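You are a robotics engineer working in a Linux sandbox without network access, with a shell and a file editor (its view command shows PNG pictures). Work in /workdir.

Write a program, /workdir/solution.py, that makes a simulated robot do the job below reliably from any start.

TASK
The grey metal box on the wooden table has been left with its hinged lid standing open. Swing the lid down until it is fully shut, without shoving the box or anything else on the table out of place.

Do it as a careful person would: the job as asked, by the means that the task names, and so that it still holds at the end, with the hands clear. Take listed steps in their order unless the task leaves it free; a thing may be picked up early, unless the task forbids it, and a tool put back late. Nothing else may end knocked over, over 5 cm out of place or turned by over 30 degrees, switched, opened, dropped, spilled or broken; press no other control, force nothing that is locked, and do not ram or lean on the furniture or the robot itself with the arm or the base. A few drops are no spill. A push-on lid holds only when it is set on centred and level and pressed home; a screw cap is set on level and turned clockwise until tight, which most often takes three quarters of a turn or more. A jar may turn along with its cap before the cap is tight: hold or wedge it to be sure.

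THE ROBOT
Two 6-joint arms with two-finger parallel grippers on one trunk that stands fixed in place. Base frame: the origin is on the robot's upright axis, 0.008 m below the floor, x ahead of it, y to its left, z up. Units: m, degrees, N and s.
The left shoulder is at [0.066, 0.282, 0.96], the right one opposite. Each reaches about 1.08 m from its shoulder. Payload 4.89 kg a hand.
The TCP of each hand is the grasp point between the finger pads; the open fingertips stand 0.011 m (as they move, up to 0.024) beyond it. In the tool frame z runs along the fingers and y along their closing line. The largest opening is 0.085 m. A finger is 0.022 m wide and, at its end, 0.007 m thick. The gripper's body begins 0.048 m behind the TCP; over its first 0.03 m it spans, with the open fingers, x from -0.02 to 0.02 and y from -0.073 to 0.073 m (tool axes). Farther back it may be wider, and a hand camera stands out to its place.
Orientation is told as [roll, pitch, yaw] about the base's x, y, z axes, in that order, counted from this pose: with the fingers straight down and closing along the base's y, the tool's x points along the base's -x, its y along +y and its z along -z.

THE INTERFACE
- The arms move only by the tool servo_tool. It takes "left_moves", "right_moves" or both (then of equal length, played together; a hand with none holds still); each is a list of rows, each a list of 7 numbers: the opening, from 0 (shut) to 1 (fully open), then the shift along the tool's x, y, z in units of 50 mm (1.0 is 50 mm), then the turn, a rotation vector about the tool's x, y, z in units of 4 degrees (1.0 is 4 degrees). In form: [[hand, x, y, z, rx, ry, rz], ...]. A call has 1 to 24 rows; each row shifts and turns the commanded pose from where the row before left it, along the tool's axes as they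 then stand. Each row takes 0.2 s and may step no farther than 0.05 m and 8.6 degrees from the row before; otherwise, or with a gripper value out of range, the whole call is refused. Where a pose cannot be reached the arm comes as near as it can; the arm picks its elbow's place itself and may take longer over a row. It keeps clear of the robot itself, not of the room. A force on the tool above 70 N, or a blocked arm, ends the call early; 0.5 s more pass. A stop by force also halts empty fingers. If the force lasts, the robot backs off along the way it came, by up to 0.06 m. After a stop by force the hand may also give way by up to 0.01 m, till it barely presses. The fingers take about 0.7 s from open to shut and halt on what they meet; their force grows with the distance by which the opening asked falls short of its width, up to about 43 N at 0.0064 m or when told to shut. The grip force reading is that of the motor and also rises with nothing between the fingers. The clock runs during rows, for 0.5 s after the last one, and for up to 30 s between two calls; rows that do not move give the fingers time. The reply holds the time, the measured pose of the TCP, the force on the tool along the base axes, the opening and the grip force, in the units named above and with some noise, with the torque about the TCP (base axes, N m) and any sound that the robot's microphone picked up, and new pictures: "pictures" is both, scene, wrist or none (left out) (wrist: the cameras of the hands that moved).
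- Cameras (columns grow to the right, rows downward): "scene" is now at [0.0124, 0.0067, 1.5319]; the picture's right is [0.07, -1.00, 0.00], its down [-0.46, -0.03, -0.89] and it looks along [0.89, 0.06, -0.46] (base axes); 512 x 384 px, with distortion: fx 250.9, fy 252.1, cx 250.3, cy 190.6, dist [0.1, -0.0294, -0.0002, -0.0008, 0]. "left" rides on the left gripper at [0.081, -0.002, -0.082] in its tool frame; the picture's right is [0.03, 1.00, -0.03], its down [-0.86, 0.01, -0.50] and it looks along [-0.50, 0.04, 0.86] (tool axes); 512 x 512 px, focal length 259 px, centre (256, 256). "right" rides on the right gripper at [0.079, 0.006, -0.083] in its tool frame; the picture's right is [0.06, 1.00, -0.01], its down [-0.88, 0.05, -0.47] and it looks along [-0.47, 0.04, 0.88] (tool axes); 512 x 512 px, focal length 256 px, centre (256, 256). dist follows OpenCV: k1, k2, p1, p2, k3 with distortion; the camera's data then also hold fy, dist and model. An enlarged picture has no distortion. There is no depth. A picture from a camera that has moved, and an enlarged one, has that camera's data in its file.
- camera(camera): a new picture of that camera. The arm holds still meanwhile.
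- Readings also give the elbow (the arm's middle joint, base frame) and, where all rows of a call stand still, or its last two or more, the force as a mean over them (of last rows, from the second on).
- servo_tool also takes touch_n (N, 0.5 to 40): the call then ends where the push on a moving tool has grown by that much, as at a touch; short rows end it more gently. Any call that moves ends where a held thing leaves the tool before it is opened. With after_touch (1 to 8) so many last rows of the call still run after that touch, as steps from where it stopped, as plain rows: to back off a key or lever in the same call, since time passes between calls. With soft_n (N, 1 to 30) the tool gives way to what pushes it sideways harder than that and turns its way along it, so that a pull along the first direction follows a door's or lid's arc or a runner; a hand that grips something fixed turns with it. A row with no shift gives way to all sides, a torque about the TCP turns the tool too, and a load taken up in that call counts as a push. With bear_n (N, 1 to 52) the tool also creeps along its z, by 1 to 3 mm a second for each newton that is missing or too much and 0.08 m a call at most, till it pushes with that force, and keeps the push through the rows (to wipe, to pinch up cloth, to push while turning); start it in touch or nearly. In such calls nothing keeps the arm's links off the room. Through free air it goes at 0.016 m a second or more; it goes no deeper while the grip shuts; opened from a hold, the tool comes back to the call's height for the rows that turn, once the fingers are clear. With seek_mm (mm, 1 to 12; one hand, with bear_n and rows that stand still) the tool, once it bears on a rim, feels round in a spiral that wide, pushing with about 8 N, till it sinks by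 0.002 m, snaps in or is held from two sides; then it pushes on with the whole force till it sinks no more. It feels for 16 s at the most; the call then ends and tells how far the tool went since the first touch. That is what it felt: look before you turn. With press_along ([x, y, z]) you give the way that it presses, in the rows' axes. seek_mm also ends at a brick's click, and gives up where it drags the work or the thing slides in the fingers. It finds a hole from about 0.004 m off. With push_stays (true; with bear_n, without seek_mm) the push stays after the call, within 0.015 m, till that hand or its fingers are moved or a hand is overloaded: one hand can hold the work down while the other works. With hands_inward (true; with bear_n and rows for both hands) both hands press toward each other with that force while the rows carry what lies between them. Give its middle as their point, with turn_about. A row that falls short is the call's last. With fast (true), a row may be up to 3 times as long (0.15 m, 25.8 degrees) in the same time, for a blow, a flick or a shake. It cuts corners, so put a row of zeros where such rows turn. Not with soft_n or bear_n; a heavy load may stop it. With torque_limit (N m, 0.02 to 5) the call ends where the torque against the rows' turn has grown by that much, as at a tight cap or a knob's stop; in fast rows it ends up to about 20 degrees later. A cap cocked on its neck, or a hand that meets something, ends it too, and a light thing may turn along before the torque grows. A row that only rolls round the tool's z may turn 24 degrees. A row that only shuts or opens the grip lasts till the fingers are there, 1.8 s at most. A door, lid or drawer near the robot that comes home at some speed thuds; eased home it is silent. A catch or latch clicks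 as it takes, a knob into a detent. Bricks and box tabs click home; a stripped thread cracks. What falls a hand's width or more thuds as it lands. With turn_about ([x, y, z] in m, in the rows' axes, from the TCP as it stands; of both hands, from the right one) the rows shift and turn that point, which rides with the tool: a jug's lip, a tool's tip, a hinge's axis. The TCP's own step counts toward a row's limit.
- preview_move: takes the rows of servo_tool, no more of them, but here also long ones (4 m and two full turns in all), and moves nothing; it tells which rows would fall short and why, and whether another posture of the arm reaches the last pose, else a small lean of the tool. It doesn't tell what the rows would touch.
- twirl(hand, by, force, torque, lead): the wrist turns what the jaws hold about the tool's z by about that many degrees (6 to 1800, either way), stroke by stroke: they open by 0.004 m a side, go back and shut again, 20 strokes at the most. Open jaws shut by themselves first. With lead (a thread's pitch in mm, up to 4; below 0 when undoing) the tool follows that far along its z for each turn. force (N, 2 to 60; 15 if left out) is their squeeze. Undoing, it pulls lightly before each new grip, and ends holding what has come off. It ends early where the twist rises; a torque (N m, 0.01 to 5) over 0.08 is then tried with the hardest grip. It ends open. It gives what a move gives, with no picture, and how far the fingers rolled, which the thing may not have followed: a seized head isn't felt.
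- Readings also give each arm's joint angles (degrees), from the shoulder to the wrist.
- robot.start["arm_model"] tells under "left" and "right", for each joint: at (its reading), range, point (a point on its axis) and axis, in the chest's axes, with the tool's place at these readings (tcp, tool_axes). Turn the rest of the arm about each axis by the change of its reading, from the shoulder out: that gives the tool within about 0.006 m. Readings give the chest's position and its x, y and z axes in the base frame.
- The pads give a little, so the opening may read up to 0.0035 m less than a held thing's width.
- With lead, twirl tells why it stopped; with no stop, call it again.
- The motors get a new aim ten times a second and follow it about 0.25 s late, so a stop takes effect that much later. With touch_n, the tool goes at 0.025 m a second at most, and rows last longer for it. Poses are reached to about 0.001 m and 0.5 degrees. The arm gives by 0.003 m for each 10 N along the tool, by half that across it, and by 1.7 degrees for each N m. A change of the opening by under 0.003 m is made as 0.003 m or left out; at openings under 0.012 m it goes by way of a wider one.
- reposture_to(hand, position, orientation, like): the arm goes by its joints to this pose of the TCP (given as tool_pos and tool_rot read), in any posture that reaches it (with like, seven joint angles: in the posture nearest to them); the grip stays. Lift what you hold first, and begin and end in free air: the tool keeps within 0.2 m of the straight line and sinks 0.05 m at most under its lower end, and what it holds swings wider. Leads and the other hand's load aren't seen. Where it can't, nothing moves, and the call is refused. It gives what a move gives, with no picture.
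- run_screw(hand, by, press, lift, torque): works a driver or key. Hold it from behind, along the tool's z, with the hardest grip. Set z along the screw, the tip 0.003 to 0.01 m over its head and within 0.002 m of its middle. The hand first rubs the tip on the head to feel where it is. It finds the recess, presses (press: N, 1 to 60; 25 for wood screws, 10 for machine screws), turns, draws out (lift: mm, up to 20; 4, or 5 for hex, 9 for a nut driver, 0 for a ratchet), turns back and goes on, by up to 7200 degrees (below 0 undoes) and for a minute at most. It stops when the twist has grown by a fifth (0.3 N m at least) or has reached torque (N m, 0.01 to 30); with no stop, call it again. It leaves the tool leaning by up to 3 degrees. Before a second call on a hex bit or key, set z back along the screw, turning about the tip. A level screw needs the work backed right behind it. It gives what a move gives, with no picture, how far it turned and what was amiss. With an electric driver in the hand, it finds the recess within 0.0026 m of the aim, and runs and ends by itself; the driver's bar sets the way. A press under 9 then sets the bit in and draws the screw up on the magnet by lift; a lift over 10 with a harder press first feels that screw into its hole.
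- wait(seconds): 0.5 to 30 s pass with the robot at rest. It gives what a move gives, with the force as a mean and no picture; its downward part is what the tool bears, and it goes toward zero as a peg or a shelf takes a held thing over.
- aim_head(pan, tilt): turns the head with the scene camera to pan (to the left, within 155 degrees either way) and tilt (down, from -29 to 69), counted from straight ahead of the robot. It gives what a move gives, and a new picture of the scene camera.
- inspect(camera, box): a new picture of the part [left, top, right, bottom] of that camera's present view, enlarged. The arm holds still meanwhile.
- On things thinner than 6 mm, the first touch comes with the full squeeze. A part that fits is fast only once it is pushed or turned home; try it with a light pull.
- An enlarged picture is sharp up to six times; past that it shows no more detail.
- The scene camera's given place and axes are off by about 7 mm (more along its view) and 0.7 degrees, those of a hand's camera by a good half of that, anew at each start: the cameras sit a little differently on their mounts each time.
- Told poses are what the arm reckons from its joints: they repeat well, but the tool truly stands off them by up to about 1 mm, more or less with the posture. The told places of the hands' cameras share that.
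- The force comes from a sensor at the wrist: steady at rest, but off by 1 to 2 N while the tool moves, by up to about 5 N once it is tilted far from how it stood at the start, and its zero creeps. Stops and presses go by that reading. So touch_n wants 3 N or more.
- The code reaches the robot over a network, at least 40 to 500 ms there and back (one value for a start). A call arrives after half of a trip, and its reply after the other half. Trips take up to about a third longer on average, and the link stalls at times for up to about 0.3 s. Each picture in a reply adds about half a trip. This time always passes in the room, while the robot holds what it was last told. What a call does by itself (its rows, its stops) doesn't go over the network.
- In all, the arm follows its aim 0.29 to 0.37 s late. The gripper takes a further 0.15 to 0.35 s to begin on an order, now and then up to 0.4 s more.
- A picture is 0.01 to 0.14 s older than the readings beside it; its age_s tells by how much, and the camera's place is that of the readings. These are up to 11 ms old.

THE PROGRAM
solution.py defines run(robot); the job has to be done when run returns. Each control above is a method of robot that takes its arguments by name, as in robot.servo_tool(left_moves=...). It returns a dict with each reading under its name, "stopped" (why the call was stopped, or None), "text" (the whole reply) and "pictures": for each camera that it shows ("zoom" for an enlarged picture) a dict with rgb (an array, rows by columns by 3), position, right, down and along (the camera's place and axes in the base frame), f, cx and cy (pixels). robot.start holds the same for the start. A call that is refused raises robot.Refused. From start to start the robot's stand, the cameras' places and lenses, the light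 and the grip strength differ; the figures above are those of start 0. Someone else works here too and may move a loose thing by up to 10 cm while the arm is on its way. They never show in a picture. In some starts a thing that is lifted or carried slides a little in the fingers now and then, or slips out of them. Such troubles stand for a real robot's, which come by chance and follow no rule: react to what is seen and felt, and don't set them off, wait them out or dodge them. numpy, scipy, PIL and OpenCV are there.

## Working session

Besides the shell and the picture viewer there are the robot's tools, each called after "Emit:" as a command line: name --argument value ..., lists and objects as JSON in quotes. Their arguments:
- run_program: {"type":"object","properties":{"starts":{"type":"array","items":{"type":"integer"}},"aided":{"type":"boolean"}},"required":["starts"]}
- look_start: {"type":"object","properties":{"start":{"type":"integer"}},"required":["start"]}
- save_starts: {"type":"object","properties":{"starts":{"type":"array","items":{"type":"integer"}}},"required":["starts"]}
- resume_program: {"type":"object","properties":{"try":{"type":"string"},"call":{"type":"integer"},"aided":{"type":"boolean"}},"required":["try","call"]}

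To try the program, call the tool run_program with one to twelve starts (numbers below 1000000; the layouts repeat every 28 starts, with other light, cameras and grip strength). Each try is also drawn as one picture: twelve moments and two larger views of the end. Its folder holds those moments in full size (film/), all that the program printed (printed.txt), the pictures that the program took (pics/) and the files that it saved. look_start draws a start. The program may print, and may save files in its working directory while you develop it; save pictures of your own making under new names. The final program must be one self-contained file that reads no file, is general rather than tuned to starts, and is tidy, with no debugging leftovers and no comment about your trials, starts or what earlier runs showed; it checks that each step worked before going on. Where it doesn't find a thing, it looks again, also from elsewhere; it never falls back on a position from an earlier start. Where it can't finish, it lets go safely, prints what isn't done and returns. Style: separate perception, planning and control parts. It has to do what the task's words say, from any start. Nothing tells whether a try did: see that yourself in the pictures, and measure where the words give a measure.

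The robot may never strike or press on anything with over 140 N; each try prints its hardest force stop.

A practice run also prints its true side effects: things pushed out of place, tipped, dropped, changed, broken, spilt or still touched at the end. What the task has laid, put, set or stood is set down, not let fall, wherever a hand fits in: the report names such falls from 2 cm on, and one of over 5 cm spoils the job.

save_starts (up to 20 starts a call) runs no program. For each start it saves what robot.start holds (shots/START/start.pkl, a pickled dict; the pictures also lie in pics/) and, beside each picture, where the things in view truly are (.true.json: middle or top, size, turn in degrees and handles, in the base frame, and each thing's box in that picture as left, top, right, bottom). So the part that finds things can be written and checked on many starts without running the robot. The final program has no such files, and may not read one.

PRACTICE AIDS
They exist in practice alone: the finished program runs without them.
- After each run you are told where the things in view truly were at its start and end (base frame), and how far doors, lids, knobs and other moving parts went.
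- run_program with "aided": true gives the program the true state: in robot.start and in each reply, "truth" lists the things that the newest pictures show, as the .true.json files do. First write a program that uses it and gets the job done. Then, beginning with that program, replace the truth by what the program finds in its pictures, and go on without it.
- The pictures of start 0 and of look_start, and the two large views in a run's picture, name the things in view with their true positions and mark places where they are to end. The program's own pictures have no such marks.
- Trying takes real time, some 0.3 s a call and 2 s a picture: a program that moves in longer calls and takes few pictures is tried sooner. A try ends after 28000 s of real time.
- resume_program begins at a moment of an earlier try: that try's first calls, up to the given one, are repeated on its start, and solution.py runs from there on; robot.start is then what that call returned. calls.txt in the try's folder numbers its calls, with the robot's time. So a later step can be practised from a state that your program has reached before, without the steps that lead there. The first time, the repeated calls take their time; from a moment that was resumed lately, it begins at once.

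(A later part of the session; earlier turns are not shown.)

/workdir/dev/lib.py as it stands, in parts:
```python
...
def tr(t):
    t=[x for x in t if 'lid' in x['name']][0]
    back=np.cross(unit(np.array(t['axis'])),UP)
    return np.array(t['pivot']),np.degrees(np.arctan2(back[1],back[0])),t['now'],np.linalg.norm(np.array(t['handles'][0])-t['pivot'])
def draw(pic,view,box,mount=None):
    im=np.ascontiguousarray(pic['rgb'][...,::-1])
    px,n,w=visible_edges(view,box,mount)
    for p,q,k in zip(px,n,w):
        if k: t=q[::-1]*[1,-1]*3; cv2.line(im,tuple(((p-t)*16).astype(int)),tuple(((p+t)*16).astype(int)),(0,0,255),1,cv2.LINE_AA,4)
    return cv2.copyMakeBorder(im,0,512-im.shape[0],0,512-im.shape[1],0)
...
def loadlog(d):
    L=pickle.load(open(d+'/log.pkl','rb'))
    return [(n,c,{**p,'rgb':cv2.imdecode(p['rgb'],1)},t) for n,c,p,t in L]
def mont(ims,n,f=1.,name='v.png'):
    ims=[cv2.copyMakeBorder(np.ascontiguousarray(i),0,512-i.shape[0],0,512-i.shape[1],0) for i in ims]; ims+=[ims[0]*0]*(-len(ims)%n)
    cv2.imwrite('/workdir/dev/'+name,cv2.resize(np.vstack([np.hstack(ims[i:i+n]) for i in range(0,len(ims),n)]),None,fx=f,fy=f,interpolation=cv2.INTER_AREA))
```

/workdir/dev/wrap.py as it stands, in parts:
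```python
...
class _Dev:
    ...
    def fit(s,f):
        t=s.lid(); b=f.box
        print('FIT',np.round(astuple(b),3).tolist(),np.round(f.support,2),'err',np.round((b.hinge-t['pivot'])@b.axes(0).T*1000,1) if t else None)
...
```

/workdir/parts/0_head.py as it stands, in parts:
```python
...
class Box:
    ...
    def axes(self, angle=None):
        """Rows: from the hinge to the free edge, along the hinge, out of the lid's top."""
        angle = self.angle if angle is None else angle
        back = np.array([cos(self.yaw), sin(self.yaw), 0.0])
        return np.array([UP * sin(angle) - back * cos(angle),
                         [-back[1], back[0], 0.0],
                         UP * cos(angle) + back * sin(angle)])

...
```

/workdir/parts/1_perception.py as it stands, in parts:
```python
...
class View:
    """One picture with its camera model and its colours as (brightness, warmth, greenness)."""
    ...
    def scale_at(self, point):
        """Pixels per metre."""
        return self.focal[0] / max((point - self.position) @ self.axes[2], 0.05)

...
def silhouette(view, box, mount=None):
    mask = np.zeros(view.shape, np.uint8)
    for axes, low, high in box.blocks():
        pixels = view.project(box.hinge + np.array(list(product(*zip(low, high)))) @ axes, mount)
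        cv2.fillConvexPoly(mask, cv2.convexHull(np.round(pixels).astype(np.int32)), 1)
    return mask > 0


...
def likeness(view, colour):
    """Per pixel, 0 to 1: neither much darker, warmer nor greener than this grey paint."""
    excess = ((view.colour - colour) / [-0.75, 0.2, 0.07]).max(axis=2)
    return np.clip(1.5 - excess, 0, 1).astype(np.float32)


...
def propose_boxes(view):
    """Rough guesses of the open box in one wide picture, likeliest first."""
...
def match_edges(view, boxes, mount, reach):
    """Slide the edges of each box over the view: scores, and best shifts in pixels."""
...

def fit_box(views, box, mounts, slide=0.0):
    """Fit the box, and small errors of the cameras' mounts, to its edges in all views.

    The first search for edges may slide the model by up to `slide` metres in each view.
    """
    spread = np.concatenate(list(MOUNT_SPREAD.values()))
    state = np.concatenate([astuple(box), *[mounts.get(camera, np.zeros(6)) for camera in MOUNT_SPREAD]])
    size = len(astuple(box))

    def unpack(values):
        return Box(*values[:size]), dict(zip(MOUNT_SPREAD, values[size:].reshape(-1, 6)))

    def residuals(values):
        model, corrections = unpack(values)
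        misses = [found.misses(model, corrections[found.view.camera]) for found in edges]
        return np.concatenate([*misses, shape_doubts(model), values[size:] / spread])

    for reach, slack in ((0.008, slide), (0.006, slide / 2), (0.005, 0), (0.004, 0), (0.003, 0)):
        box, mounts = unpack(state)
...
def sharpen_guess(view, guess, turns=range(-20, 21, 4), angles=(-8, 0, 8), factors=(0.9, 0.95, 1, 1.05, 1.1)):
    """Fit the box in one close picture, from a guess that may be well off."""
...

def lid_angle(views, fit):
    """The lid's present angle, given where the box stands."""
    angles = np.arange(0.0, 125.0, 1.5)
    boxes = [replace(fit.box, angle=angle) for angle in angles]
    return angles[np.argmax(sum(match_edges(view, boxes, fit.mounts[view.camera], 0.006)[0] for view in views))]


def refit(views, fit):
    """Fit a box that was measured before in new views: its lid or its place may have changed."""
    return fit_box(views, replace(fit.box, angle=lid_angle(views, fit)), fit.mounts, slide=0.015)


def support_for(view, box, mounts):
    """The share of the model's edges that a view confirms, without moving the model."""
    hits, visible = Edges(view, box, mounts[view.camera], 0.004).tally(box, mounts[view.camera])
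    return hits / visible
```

View /workdir/dev/v.png

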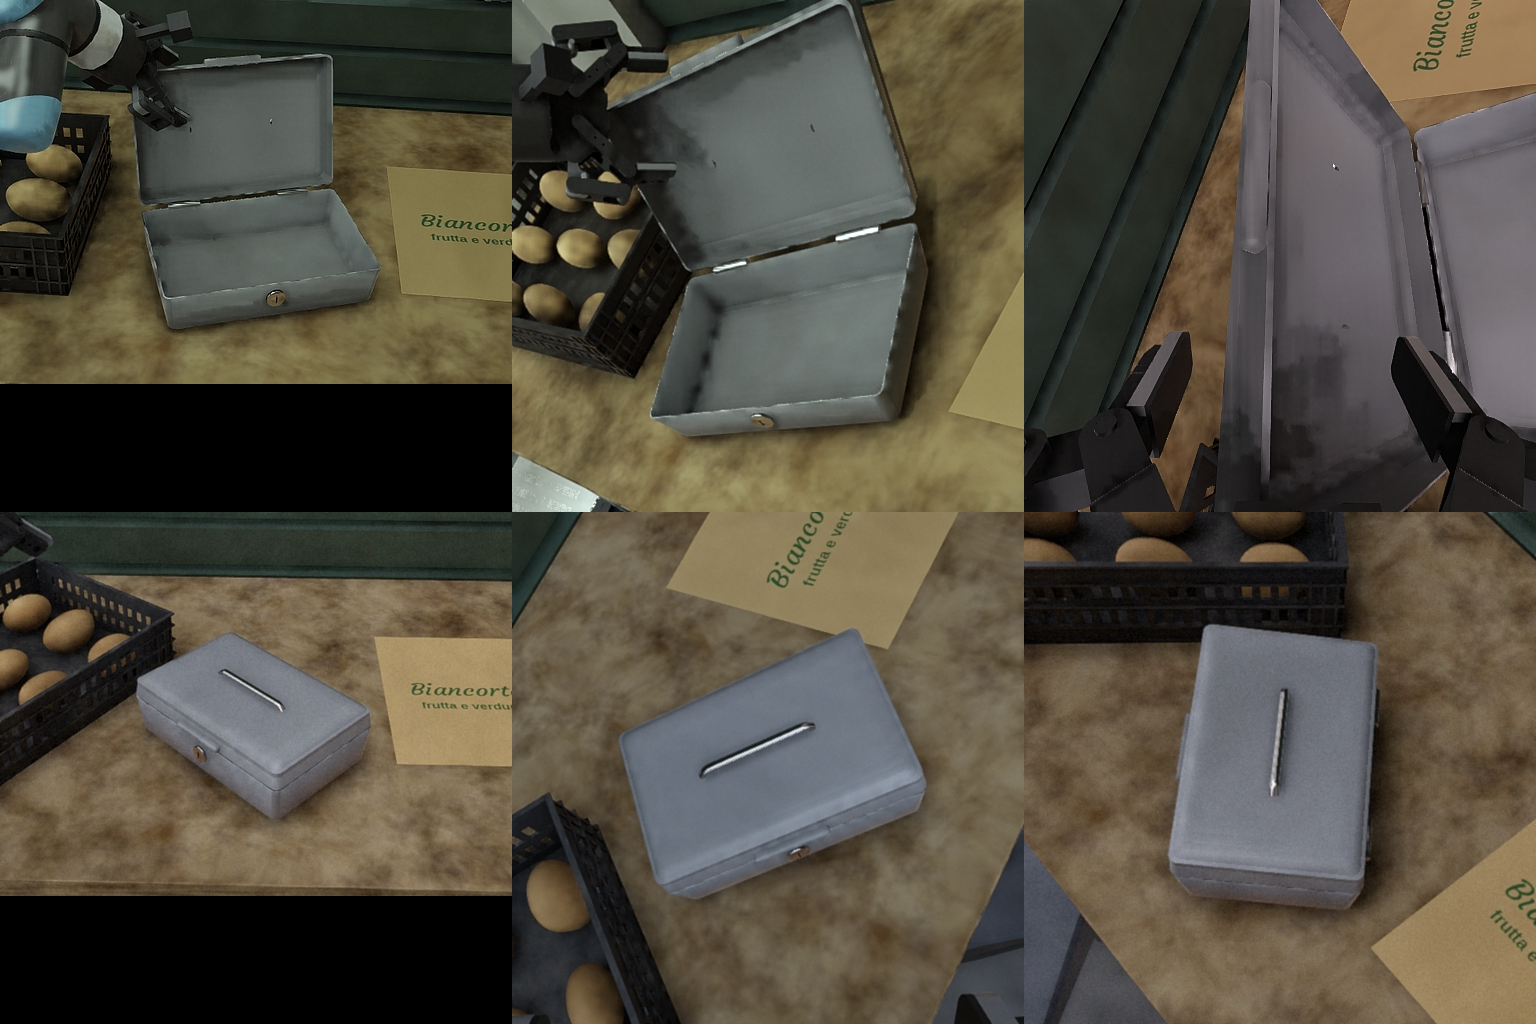

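```bash
cd /workdir; python - <<'E'
p='parts/1_perception.py'; s=open(p).read()
s=s.replace('''def fit_box(views, box, mounts, slide=0.0):''','''def fit_box(views, box, mounts, slide=0.0, measured=False):''')
s=s.replace('''metres in each view.
    """''','''metres in each view.
    A box that is `measured` already keeps its size and height, and the cameras their mounts.
    """''')
s=s.replace('''    size = len(astuple(box))

''','''    size = len(astuple(box))
    before, leeway = state, np.r_[1, 1, 0.0002, 90, 90, [0.0002] * 4, spread / 10] if measured else np.inf

''')
s=s.replace("values[size:] / spread])","values[size:] / spread, (values - before) / leeway])")
a=s.index('def lid_angle'); b=s.index('def support_for')
s=s[:a]+'''def lid_angle(views, fit):
    """The lid's present angle, given where the box stands: by its edges and by its grey area."""
    angles = np.arange(0.0, 125.0, 1.5)
    boxes = [replace(fit.box, angle=angle) for angle in angles]
    score = np.zeros(len(angles))
    for view in views:
        mount = fit.mounts[view.camera]
        masks = [silhouette(view, box, mount) for box in boxes]
        if masks[0].any():
            colours = view.colour[masks[0]]
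            lit = colours[colours[:, 0] >= np.percentile(colours[:, 0], 80) - 0.5]
            paint = likeness(view, np.median(lit, axis=0)) - 0.35
            score += 1500 * np.array([paint[mask].sum() for mask in masks]) / view.scale_at(fit.box.middle) ** 2
            score += match_edges(view, boxes, mount, 0.004)[0]
    return angles[np.argmax(score)]


def refit(views, fit, measured=True):
    """Read the lid's angle afresh, then fit the box from there."""
    return fit_box(views, replace(fit.box, angle=lid_angle(views, fit)), fit.mounts, 0.015, measured)


'''+s[b:]
open(p,'w').write(s)
E
cd dev; cat > t_seq.py <<'E'
from lib import *
def show(n,f,t):
    b=f.box; print('  ',n,np.round((b.hinge-t[0])@b.axes(0).T*1000,1),'yaw %.1f ang %.1f'%(b.yaw-t[1],b.angle),'%.3f'%(b.length/t[3]),np.round(f.support,2))
for d in sys.argv[1:]:
    L=loadlog(d); t=tr([L[0][3]]); V=lambda i:View(L[i][1],L[i][2]); print(d)
    g=propose_boxes(V(0)); v=V(1); m=max((sharpen_guess(v,x) for x in g[:3]),key=lambda f:f.evidence); show('m',m,t)
    I=(2,4,6,7,9,11); vs=[V(i) for i in I]
    f=fit_box(vs[3:],m.box,{},.06); show('3',f,t)
    f=fit_box(vs,f.box,f.mounts,.025); show('6',f,t)
    if '25' in d: mont([draw(L[i][2],v,f.box,f.mounts[v.camera]) for i,v in zip(I,vs)],3)
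    f=refit(vs,f,False); show('r',f,t)
    Z=[i for i in range(12,len(L)) if L[i][0]=='inspect']
    if L[-1][3]['now']<1: show('shut',refit([V(i) for i in Z[-3:]],f),t)
    print('  ',[(L[i][3]['now'],float(lid_angle([V(i),V(j)],f))) for i,j in zip(Z,Z[1:]) if L[i][1]=='scene' and L[i][3]['now']<104][:5])
E
python t_seq.py ../runs/011_start{25,26,19,22,7} ../runs/010_start*
```

```text
../runs/011_start25
   m [-14.   20.9  -8.3] yaw -0.3 ang 103.4 0.999 [0.93]
   3 [-4.2  4.8 -6.9] yaw -0.5 ang 103.9 0.992 [0.95 0.89 0.99]
   6 [-3.8  3.  -5.5] yaw -0.6 ang 104.5 0.987 [0.94 0.78 0.98 0.94 0.91 1.  ]
   r [-3.6  2.9 -5.2] yaw -0.6 ang 104.5 0.986 [0.94 0.8  0.97 0.94 0.93 1.  ]
   []
../runs/011_start26
   m [  6.1   3.9 -11.4] yaw 0.7 ang 116.3 0.977 [0.93]
   3 [-2.   1.8 -5.3] yaw -0.1 ang 113.3 0.973 [0.78 0.93 0.81]
   6 [-1.3 -0.5 -2.5] yaw -0.2 ang 113.4 0.967 [0.82 0.99 0.89 0.83 0.91 0.88]
   r [-1.6 -0.4 -3. ] yaw -0.1 ang 105.2 0.966 [0.95 1.   0.99 0.95 0.98 0.95]
   shut [  1.3 -19.3  -3. ] yaw -0.1 ang 8.1 0.966 [0.71 0.65 0.91]
   [(79.8, 81.0), (-0.0, 0.0), (-0.0, 0.0), (-0.0, 0.0), (-0.0, 0.0)]
../runs/011_start19
   m [-25.1  -3.5 -14.8] yaw -0.1 ang 105.0 1.009 [0.98]
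   3 [-0.2  0.3 -7. ] yaw 0.1 ang 105.5 0.982 [0.98 0.94 0.99]
   6 [-1.5  0.5 -4.6] yaw 0.4 ang 105.0 0.983 [0.98 0.99 0.95 0.98 0.97 1.  ]
   r [-1.5  0.5 -4.5] yaw 0.4 ang 105.0 0.983 [0.98 0.99 0.95 0.98 0.98 1.  ]
   shut [ 7.9  3.  -4.5] yaw 0.5 ang 0.6 0.983 [0.97 0.92 0.74]
   [(74.9, 75.0), (-0.0, 0.0)]
../runs/011_start22
   m [-3.8  5.8  0.1] yaw -0.2 ang 102.9 0.984 [0.97]
   3 [-0.3 -2.6 -4.8] yaw 0.3 ang 104.3 0.983 [0.98 1.   0.98]
   6 [-0.5 -1.9 -1.2] yaw 0.2 ang 104.4 0.979 [0.98 0.96 1.   0.98 1.   0.98]
   r [-0.5 -1.9 -1.1] yaw 0.2 ang 104.4 0.978 [0.98 0.96 1.   0.98 1.   0.98]
   shut [-0.2 11.4 -1.2] yaw -0.0 ang -0.2 0.978 [0.82 0.77 0.64]
   [(56.3, 57.0), (-0.0, 0.0)]
../runs/011_start7
   m [-2.9 -5.5 -8.1] yaw 0.3 ang 104.6 0.993 [0.98]
   3 [ 2.  -3.1 -9.6] yaw 0.1 ang 104.8 0.988 [0.97 0.99 0.97]
   6 [-0.6 -1.7 -1.5] yaw 0.1 ang 104.8 0.979 [0.96 1.   1.   0.96 1.   0.98]
   r [-0.6 -1.9 -1.5] yaw 0.0 ang 104.8 0.979 [0.97 0.99 1.   0.96 1.   0.98]
   shut [ 0.2 -0.5 -1.5] yaw -0.1 ang 0.4 0.979 [0.96 0.89 0.93]
   [(74.5, 75.0), (-0.0, 0.0)]
../runs/010_start0
   m [-18.5  11.7 -14.3] yaw 0.1 ang 104.2 0.999 [0.93]
   3 [-3.4  0.8 -4.9] yaw -0.2 ang 105.8 0.974 [0.92 1.   1.  ]
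   6 [-0.7 -0.1 -1.2] yaw -0.1 ang 105.5 0.971 [0.92 1.   0.99 0.92 1.   0.97]
   r [-0.7 -0.1 -1.3] yaw -0.1 ang 105.5 0.971 [0.92 1.   0.97 0.92 1.   0.98]
   shut [ 0.7  9.8 -1.2] yaw -0.0 ang 0.2 0.971 [0.58 0.67 0.92]
   [(50.6, 51.0), (8.1, 0.0), (-0.0, 0.0), (-0.0, 0.0), (-0.0, 0.0)]
../runs/010_start25
   m [-12.   21.4  -8.1] yaw -0.6 ang 102.6 0.999 [0.96]
   3 [-3.7  4.3 -6.3] yaw -0.4 ang 104.0 0.990 [0.97 0.94 0.99]
   6 [-4.1  3.  -5.7] yaw -0.5 ang 104.5 0.987 [0.93 0.83 0.99 0.93 0.91 1.  ]
   r [-3.9  3.  -5.5] yaw -0.5 ang 104.5 0.987 [0.93 0.81 0.99 0.93 0.9  0.99]
   shut [-2.8  3.6 -5.5] yaw -0.6 ang -0.1 0.987 [0.97 0.77 0.93]
   [(101.4, 102.0), (6.2, 6.0), (-0.0, 0.0), (-0.0, 1.5), (-0.0, 0.0)]
../runs/010_start4
   m [  3.2 -10.5   2.4] yaw 0.6 ang 104.5 0.949 [0.96]
   3 [4.5 2.9 0.1] yaw 0.4 ang 105.5 0.974 [0.97 0.96 1.  ]
   6 [ 0.5  1.6 -1.5] yaw 0.2 ang 105.0 0.978 [1.   0.95 1.   1.   0.96 1.  ]
   r [ 0.5  1.6 -1.5] yaw 0.2 ang 105.0 0.978 [1.   0.94 1.   1.   0.96 1.  ]
   shut [ 8.1  1.4 -1.5] yaw -0.4 ang -3.8 0.979 [0.49 0.68 0.83]
   [(53.4, 54.0), (6.3, 0.0), (-0.0, 18.0), (-0.0, 0.0), (-0.0, 0.0)]
```

```bash
cd /workdir && cat parts/0_head.py parts/1_perception.py
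```

```text
"""Shut the hinged lid of the grey metal box on the table.

Perception fits a model of the box to its outline in the head and hand cameras.
Planning lays the open jaws of one hand round the lid's free edge and along its arc.
Control swings the lid down between the jaws, presses it home and checks the result.
"""
from dataclasses import astuple, dataclass, replace
from functools import cached_property
from itertools import product

import cv2
import numpy as np
from scipy import ndimage
from scipy.spatial.transform import Rotation

# ======================================================================================
# Geometry (base frame, metres and degrees)
# ======================================================================================

UP = np.array([0.0, 0.0, 1.0])
HANDS = {"left": 1.0, "right": -1.0}


def unit(v):
    return v / np.linalg.norm(v)


def cos(degrees):
    return np.cos(np.radians(degrees))


def sin(degrees):
    return np.sin(np.radians(degrees))


@dataclass(frozen=True)
class Box:
    """The box, placed by the middle of its hinge. Default sizes only seed the fit."""
    x: float
    y: float
    z: float
    yaw: float = 0.0          # direction from the front wall to the hinge
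    angle: float = 100.0      # of the lid, 0 when shut
    width: float = 0.25       # along the hinge
    length: float = 0.17      # from the hinge to the free edge
    height: float = 0.048     # of the body's walls
    thickness: float = 0.023  # of the lid's walls

    @property
    def hinge(self):
        return np.array([self.x, self.y, self.z])

    @property
    def middle(self):
        return self.hinge + 0.25 * self.length * (self.axes()[0] + self.axes(0.0)[0]) - 0.25 * self.height * UP

    def axes(self, angle=None):
        """Rows: from the hinge to the free edge, along the hinge, out of the lid's top."""
        angle = self.angle if angle is None else angle
        back = np.array([cos(self.yaw), sin(self.yaw), 0.0])
        return np.array([UP * sin(angle) - back * cos(angle),
                         [-back[1], back[0], 0.0],
                         UP * cos(angle) + back * sin(angle)])

    def point(self, local, angle=None):
        """Base coordinates of points given in the lid's axes."""
        return self.hinge + np.asarray(local) @ self.axes(angle)

    def blocks(self, hinge_gap=0.003):
        """Body and lid as cuboids: their axes, and their low and high corners from the hinge."""
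        def block(angle, bottom, top):
            return (self.axes(angle), np.array([hinge_gap, -self.width / 2, bottom]),
                    np.array([self.length, self.width / 2, top]))
        return block(0.0, -self.height, 0.0), block(self.angle, 0.0, self.thickness)

    def scaled(self, factor):
        return Box(*astuple(self)[:5], *(factor * np.array(astuple(self)[5:])))

    def placed(self, hinge):
        return Box(*hinge, *astuple(self)[3:])

    def turned(self, degrees):
        box = replace(self, yaw=self.yaw + degrees)
        return box.placed(box.hinge + self.middle - box.middle)


# ======================================================================================
# Perception
# ======================================================================================

WORK_HEIGHT = 0.85  # rough height of things on a table; the fit measures the true one
MOUNT_SPREAD = {"scene": [0.005, 0.005, 0.012, 0.5, 0.5, 0.5],
                "left": [0.003, 0.003, 0.004, 0.25, 0.25, 0.25],
                "right": [0.003, 0.003, 0.004, 0.25, 0.25, 0.25]}
EDGE_GAINS = np.array([1, 1.5, 3], np.float32)  # brightness, warmth, greenness
CHANCE_EDGE = 0.15  # edge strength that a wrongly placed line meets by chance


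class View:
    """One picture with its camera model and its colours as (brightness, warmth, greenness)."""

    def __init__(self, camera, picture):
        self.camera = camera
        self.position = np.asarray(picture["position"], float)
        self.axes = np.array([picture[k] for k in ("right", "down", "along")], float)
        self.focal = np.array([picture["f"], picture.get("fy", picture["f"])], float)
        self.centre = np.array([picture["cx"], picture["cy"]], float) - 0.5
        self.distortion = np.asarray(picture.get("dist", np.zeros(5)), float)
        smooth = cv2.GaussianBlur(np.asarray(picture["rgb"], np.float32), (0, 0), 0.8)
        red, green, blue = np.moveaxis(np.log(smooth + 12.0), 2, 0)
        self.colour = np.dstack([(red + green + blue) / 3, red - blue, green - (red + blue) / 2])
        self.shape = self.colour.shape[:2]

    def project(self, points, mount=None):
        """Pixels of base points; `mount` corrects the camera's place and axes."""
        local = (np.asarray(points) - self.position) @ self.axes.T
        if mount is not None:
            local = local + np.cross(np.radians(mount[3:]), local) + mount[:3]
        ray = local[..., :2] / np.maximum(local[..., 2:], 0.01)
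        r2 = np.minimum((ray ** 2).sum(-1, keepdims=True), 3.0)
        k1, k2, _, _, k3 = self.distortion
        return self.centre + self.focal * ray * (1 + r2 * (k1 + r2 * (k2 + r2 * k3)))

    def on_level(self, pixel, height):
        """Where the ray of a pixel meets a level plane, or None."""
        matrix = np.array([[self.focal[0], 0, self.centre[0]], [0, self.focal[1], self.centre[1]], [0, 0, 1]])
        ray = cv2.undistortPoints(np.array([[pixel]], float), matrix, self.distortion)[0, 0]
        ray = np.append(ray, 1.0) @ self.axes
        return self.position + ray * (height - self.position[2]) / ray[2] if ray[2] < -0.1 else None

    def scale_at(self, point):
        """Pixels per metre."""
        return self.focal[0] / max((point - self.position) @ self.axes[2], 0.05)

    def contains(self, pixels, margin=0):
        return np.all((pixels >= margin) & (pixels <= np.array(self.shape[::-1]) - 1 - margin), axis=-1)

    @cached_property
    def edge_maps(self):
        """At half size, for each of eight directions: the strength of edges across it."""
        small = cv2.resize(self.colour * EDGE_GAINS, None, fx=0.5, fy=0.5, interpolation=cv2.INTER_AREA)
        across, down = (cv2.Sobel(small, -1, *order) / 8 for order in ((1, 0), (0, 1)))
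        slopes = [np.linalg.norm(across * cos(turn) + down * sin(turn), axis=2) for turn in np.arange(8) * 22.5]
        maps = [saturate(np.maximum(slopes[k] - slopes[k - 4], 0), 0.06) for k in range(8)]
        return np.array([cv2.GaussianBlur(strength, (0, 0), 0.8) for strength in maps], np.float32)


def saturate(value, half):
    return value ** 2 / (value ** 2 + half ** 2)


def grow(mask, pixels):
    """Dilate a mask, or erode it for a negative count."""
    kernel = np.ones((2 * max(1, round(abs(pixels))) + 1,) * 2, np.uint8)
    return (cv2.dilate if pixels > 0 else cv2.erode)(mask.astype(np.uint8), kernel) > 0


def silhouette(view, box, mount=None):
    mask = np.zeros(view.shape, np.uint8)
    for axes, low, high in box.blocks():
        pixels = view.project(box.hinge + np.array(list(product(*zip(low, high)))) @ axes, mount)
        cv2.fillConvexPoly(mask, cv2.convexHull(np.round(pixels).astype(np.int32)), 1)
    return mask > 0


def grey_patches(view, count=6):
    """Pixels in the middle of the largest grey patches that lie on wood."""
    colour = view.colour - np.median(view.colour, axis=(0, 1))
    brightness, warmth, greenness = np.moveaxis(colour, 2, 0)
    wood = grow(grow((warmth > 0.18) & (greenness < 0.5 * warmth), -1), 1)
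    labels, regions = ndimage.label(wood)
    table = np.zeros(view.shape, np.uint8)
    sizes = np.bincount(labels.ravel(), minlength=regions + 1)[1:]
    for label in 1 + np.flatnonzero(sizes > 0.01 * wood.size):
        cv2.fillConvexPoly(table, cv2.convexHull(cv2.findNonZero((labels == label).astype(np.uint8))), 1)
    if not table.any():
        return []
    wood_colour = np.median(colour[wood & (table > 0)], axis=0)
    grey = (table > 0) & (warmth < wood_colour[1] - 0.2) & (brightness > wood_colour[0] - 0.65)
    room = cv2.distanceTransform(grow(grow(grey, 1), -1).astype(np.uint8), cv2.DIST_L2, 3)
    patches = []
    while len(patches) < count and room.max() >= 4:
        _, radius, _, pixel = cv2.minMaxLoc(room)
        patches.append(pixel)
        cv2.circle(room, pixel, int(2 * radius) + 6, 0, -1)
    return patches


def likeness(view, colour):
    """Per pixel, 0 to 1: neither much darker, warmer nor greener than this grey paint."""
    excess = ((view.colour - colour) / [-0.75, 0.2, 0.07]).max(axis=2)
    return np.clip(1.5 - excess, 0, 1).astype(np.float32)


def match_silhouette(view, paint, box, reach):
    """Slide the box's silhouette over `paint`: the best contrast and its shift in pixels."""
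    inside = silhouette(view, box)
    if inside.sum() < 50:
        return 0.0, np.zeros(2)
    scale = view.scale_at(box.middle)
    whole = grow(inside, 0.02 * scale)
    band = whole & ~inside
    left, top, columns, rows = cv2.boundingRect(whole.astype(np.uint8))
    crop = np.s_[top:top + rows, left:left + columns]
    template = (inside[crop] / inside.sum() - band[crop] / max(band.sum(), 1)).astype(np.float32)
    pad = int(reach * scale)
    window = np.pad(paint, pad)[top:top + rows + 2 * pad, left:left + columns + 2 * pad]
    _, contrast, _, place = cv2.minMaxLoc(cv2.matchTemplate(window, template, cv2.TM_CCORR))
    return contrast, np.array(place, float) - pad


def propose_boxes(view):
    """Rough guesses of the open box in one wide picture, likeliest first."""
    guesses = []
    for column, row in grey_patches(view):
        spot = view.on_level((column, row), WORK_HEIGHT)
        if spot is None or np.hypot(*spot[:2]) > 1.5:
            continue
        patch = view.colour[max(row - 4, 0):row + 5, max(column - 4, 0):column + 5]
        paint = likeness(view, np.median(patch, axis=(0, 1)))
        for yaw in range(-180, 180, 12):
            box = Box(*spot, yaw)
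            box = box.placed(spot - 0.3 * box.length * box.axes(0.0)[0])
            contrast, shift = match_silhouette(view, paint, box, 0.16)
            hinge = view.on_level(view.project(box.hinge) + shift, WORK_HEIGHT)
            if hinge is not None and contrast > 0.35:
                guesses.append((contrast, box.placed(hinge)))
    distinct = []
    for _, box in sorted(guesses, key=lambda guess: -guess[0]):
        if all(np.linalg.norm(box.middle - other.middle) > 0.08 or cos(box.yaw - other.yaw) < cos(30)
               for other in distinct):
            distinct.append(box)
    return distinct


def visible_edges(view, box, mount, spacing=0.015, corner=0.01):
    """Points on the level edges of body and lid: pixels, normals, weights (0 where hidden).

    The rims count most, since the outer walls mirror the table and show weak edges.
    """
    count_along, count_across = round(Box.width / spacing), round(Box.length / spacing)
    points, directions, weights = [], [], []
    blocks = box.blocks()
    for axes, low, high in blocks:
        for level, (runs, count), end in product((low[2], high[2]), ((0, count_across), (1, count_along)), (low, high)):
            local = np.tile([end[0], end[1], level], (count, 1))
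            span = high[runs] - low[runs] - 2 * corner
            local[:, runs] = low[runs] + corner + span * (np.arange(count) + 0.5) / count
            points.append(local @ axes)
            directions.append(np.tile(axes[runs], (count, 1)))
            weights.append(np.full(count, 1.0 if level == 0.0 else 0.5))
    points, directions, weights = (np.concatenate(part) for part in (points, directions, weights))
    for axes, low, high in blocks:
        start = points @ axes.T
        ray = (view.position - box.hinge) @ axes.T - start + 1e-9
        crossings = np.array([(low + 0.001 - start) / ray, (high - 0.001 - start) / ray])
        weights[np.maximum(crossings.min(0).max(1), 0) < crossings.max(0).min(1)] = 0.0
    pixels = view.project(box.hinge + points, mount)
    along = view.project(box.hinge + points + 0.001 * directions, mount) - pixels
    normals = along[:, ::-1] * [1, -1] / (np.linalg.norm(along, axis=1, keepdims=True) + 1e-9)
    return pixels, normals, weights * view.contains(pixels, 3)


def match_edges(view, boxes, mount, reach):
    """Slide the edges of each box over the view: scores, and best shifts in pixels."""
    pad = max(1, int(reach * view.scale_at(boxes[0].middle) / 2))
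    maps = np.pad(view.edge_maps, ((0, 0), (pad, pad), (pad, pad)))
    scores, shifts = [], []
    for box in boxes:
        pixels, normals, weights = visible_edges(view, box, mount)
        seen = weights > 0
        cells = np.round(pixels[seen] / 2 - 0.25).astype(int)
        turns = np.round(np.arctan2(normals[seen, 1], normals[seen, 0]) * 8 / np.pi).astype(int) % 8
        total = np.zeros((2 * pad + 1,) * 2, np.float32)
        for (column, row), turn, weight in zip(cells, turns, weights[seen].astype(np.float32)):
            total += weight * maps[turn, row:row + 2 * pad + 1, column:column + 2 * pad + 1]
        _, best, _, place = cv2.minMaxLoc(total)
        scores.append(best - CHANCE_EDGE * weights.sum())
        shifts.append(2.0 * (np.array(place) - pad))
    return np.array(scores), np.array(shifts)


def slid_mount(view, box, mount, reach):
    """The mount, shifted by up to `reach` so that the model lies on the box in this view."""
    if not reach:
        return mount
    _, shifts = match_edges(view, [box], mount, reach)
    return mount + np.r_[shifts[0] / view.scale_at(box.middle), 0, 0, 0, 0]


class Edges:
    """The edges that one view shows within `reach` metres of the model's."""

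    def __init__(self, view, box, mount, reach):
        self.view = view
        self.scale = view.scale_at(box.middle)
        pixels, self.normals, self.weights = visible_edges(view, box, mount)
        span = max(3.0, reach * self.scale)
        offsets = np.arange(-span, span + 0.1, 0.5)
        beside = np.linspace(-0.006, 0.006, 5)[:, None, None] * self.scale * self.normals[:, ::-1] * [1, -1]
        lines = ((pixels + beside)[:, :, None] + offsets[:, None] * self.normals[:, None]).astype(np.float32)
        profile = np.mean([cv2.remap(view.colour, line, None, cv2.INTER_LINEAR, borderMode=cv2.BORDER_REPLICATE)
                           for line in lines], axis=0)
        slope = np.linalg.norm(np.gradient(profile * EDGE_GAINS, 0.5, axis=1), axis=2)
        best = np.argmax(slope * np.exp(-(offsets / span) ** 2), axis=1)
        self.strength = saturate(slope[np.arange(len(best)), best], 0.04)
        self.targets = pixels + offsets[best, None] * self.normals

    def misses(self, box, mount):
        """How far each edge lies from the model's, in metres at the box."""
        return ((visible_edges(self.view, box, mount)[0] - self.targets) * self.normals).sum(1) / self.scale

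    def tally(self, box, mount):
        """The weight of the model's edges that the picture confirms, and of all visible ones."""
        hits = (np.abs(self.misses(box, mount)) < 0.0025) & (self.strength > 0.35)
        return self.weights[hits].sum(), max(self.weights.sum(), 30.0)


@dataclass
class Fit:
    box: Box
    mounts: dict         # per camera: correction of its place and axes
    support: np.ndarray  # per view: the share of the model's edges that it confirms
    evidence: float      # confirmed less unconfirmed edges, to compare fits of the same views


def shape_doubts(box):
    """Weak expectations that settle what the pictures leave open, in standard deviations."""
    proportions = [(getattr(box, size) / getattr(Box, size) - box.length / Box.length) / 0.03
                   for size in ("width", "height", "thickness")]
    return [(box.z - WORK_HEIGHT) / 0.02, (box.length / Box.length - 1) / 0.1, *proportions]


def fit_box(views, box, mounts, slide=0.0, measured=False):
    """Fit the box, and small errors of the cameras' mounts, to its edges in all views.

    The first search for edges may slide the model by up to `slide` metres in each view.
    A box that is `measured` already keeps its size and height, and the cameras their mounts.
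    """
    spread = np.concatenate(list(MOUNT_SPREAD.values()))
    state = np.concatenate([astuple(box), *[mounts.get(camera, np.zeros(6)) for camera in MOUNT_SPREAD]])
    size = len(astuple(box))
    before, leeway = state, np.r_[1, 1, 0.0002, 90, 90, [0.0002] * 4, spread / 10] if measured else np.inf

    def unpack(values):
        return Box(*values[:size]), dict(zip(MOUNT_SPREAD, values[size:].reshape(-1, 6)))

    def residuals(values):
        model, corrections = unpack(values)
        misses = [found.misses(model, corrections[found.view.camera]) for found in edges]
        return np.concatenate([*misses, shape_doubts(model), values[size:] / spread, (values - before) / leeway])

    for reach, slack in ((0.008, slide), (0.006, slide / 2), (0.005, 0), (0.004, 0), (0.003, 0)):
        box, mounts = unpack(state)
        edges = [Edges(view, box, slid_mount(view, box, mounts[view.camera], slack), reach) for view in views]
        trust = np.concatenate([found.weights * found.strength for found in edges]) / 0.002
        now = residuals(state)
        jacobian = np.array([(residuals(state + step) - now) / 1e-5 for step in 1e-5 * np.eye(len(state))]).T
        step, weights = np.zeros(len(state)), np.ones(len(now))
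        for tolerance in reach / np.array([1, 2, 3, 3]):
            weights[:len(trust)] = trust / np.hypot(1, (now + jacobian @ step)[:len(trust)] / tolerance)
            weighted = jacobian * weights[:, None]
            step = -np.linalg.solve(weighted.T @ weighted + 0.01 * np.eye(len(state)), weighted.T @ (weights * now))
        state = state + step
    box, mounts = unpack(state)
    hits, visible = np.array([found.tally(box, mounts[found.view.camera]) for found in edges]).T
    return Fit(box, mounts, hits / visible, np.sum(2 * hits - visible))


def sharpen_guess(view, guess, turns=range(-20, 21, 4), angles=(-8, 0, 8), factors=(0.9, 0.95, 1, 1.05, 1.1)):
    """Fit the box in one close picture, from a guess that may be well off."""
    boxes = [replace(guess, angle=guess.angle + angle).scaled(factor).turned(turn)
             for turn, angle, factor in product(turns, angles, factors)]
    scores, shifts = match_edges(view, boxes, None, 0.06)
    fits = []
    for index in np.argsort(-scores)[:2]:
        box = boxes[index]
        hinge = view.on_level(view.project(box.hinge) + shifts[index], box.z)
        fits.append(fit_box([view], box if hinge is None else box.placed(hinge), {}))
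    return max(fits, key=lambda fit: fit.evidence)


def lid_angle(views, fit):
    """The lid's present angle, given where the box stands: by its edges and by its grey area."""
    angles = np.arange(0.0, 125.0, 1.5)
    boxes = [replace(fit.box, angle=angle) for angle in angles]
    score = np.zeros(len(angles))
    for view in views:
        mount = fit.mounts[view.camera]
        masks = [silhouette(view, box, mount) for box in boxes]
        if masks[0].any():
            colours = view.colour[masks[0]]
            lit = colours[colours[:, 0] >= np.percentile(colours[:, 0], 80) - 0.5]
            paint = likeness(view, np.median(lit, axis=0)) - 0.35
            score += 1500 * np.array([paint[mask].sum() for mask in masks]) / view.scale_at(fit.box.middle) ** 2
            score += match_edges(view, boxes, mount, 0.004)[0]
    return angles[np.argmax(score)]


def refit(views, fit, measured=True):
    """Read the lid's angle afresh, then fit the box from there."""
    return fit_box(views, replace(fit.box, angle=lid_angle(views, fit)), fit.mounts, 0.015, measured)


def support_for(view, box, mounts):
    """The share of the model's edges that a view confirms, without moving the model."""
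    hits, visible = Edges(view, box, mounts[view.camera], 0.004).tally(box, mounts[view.camera])
    return hits / visible
```

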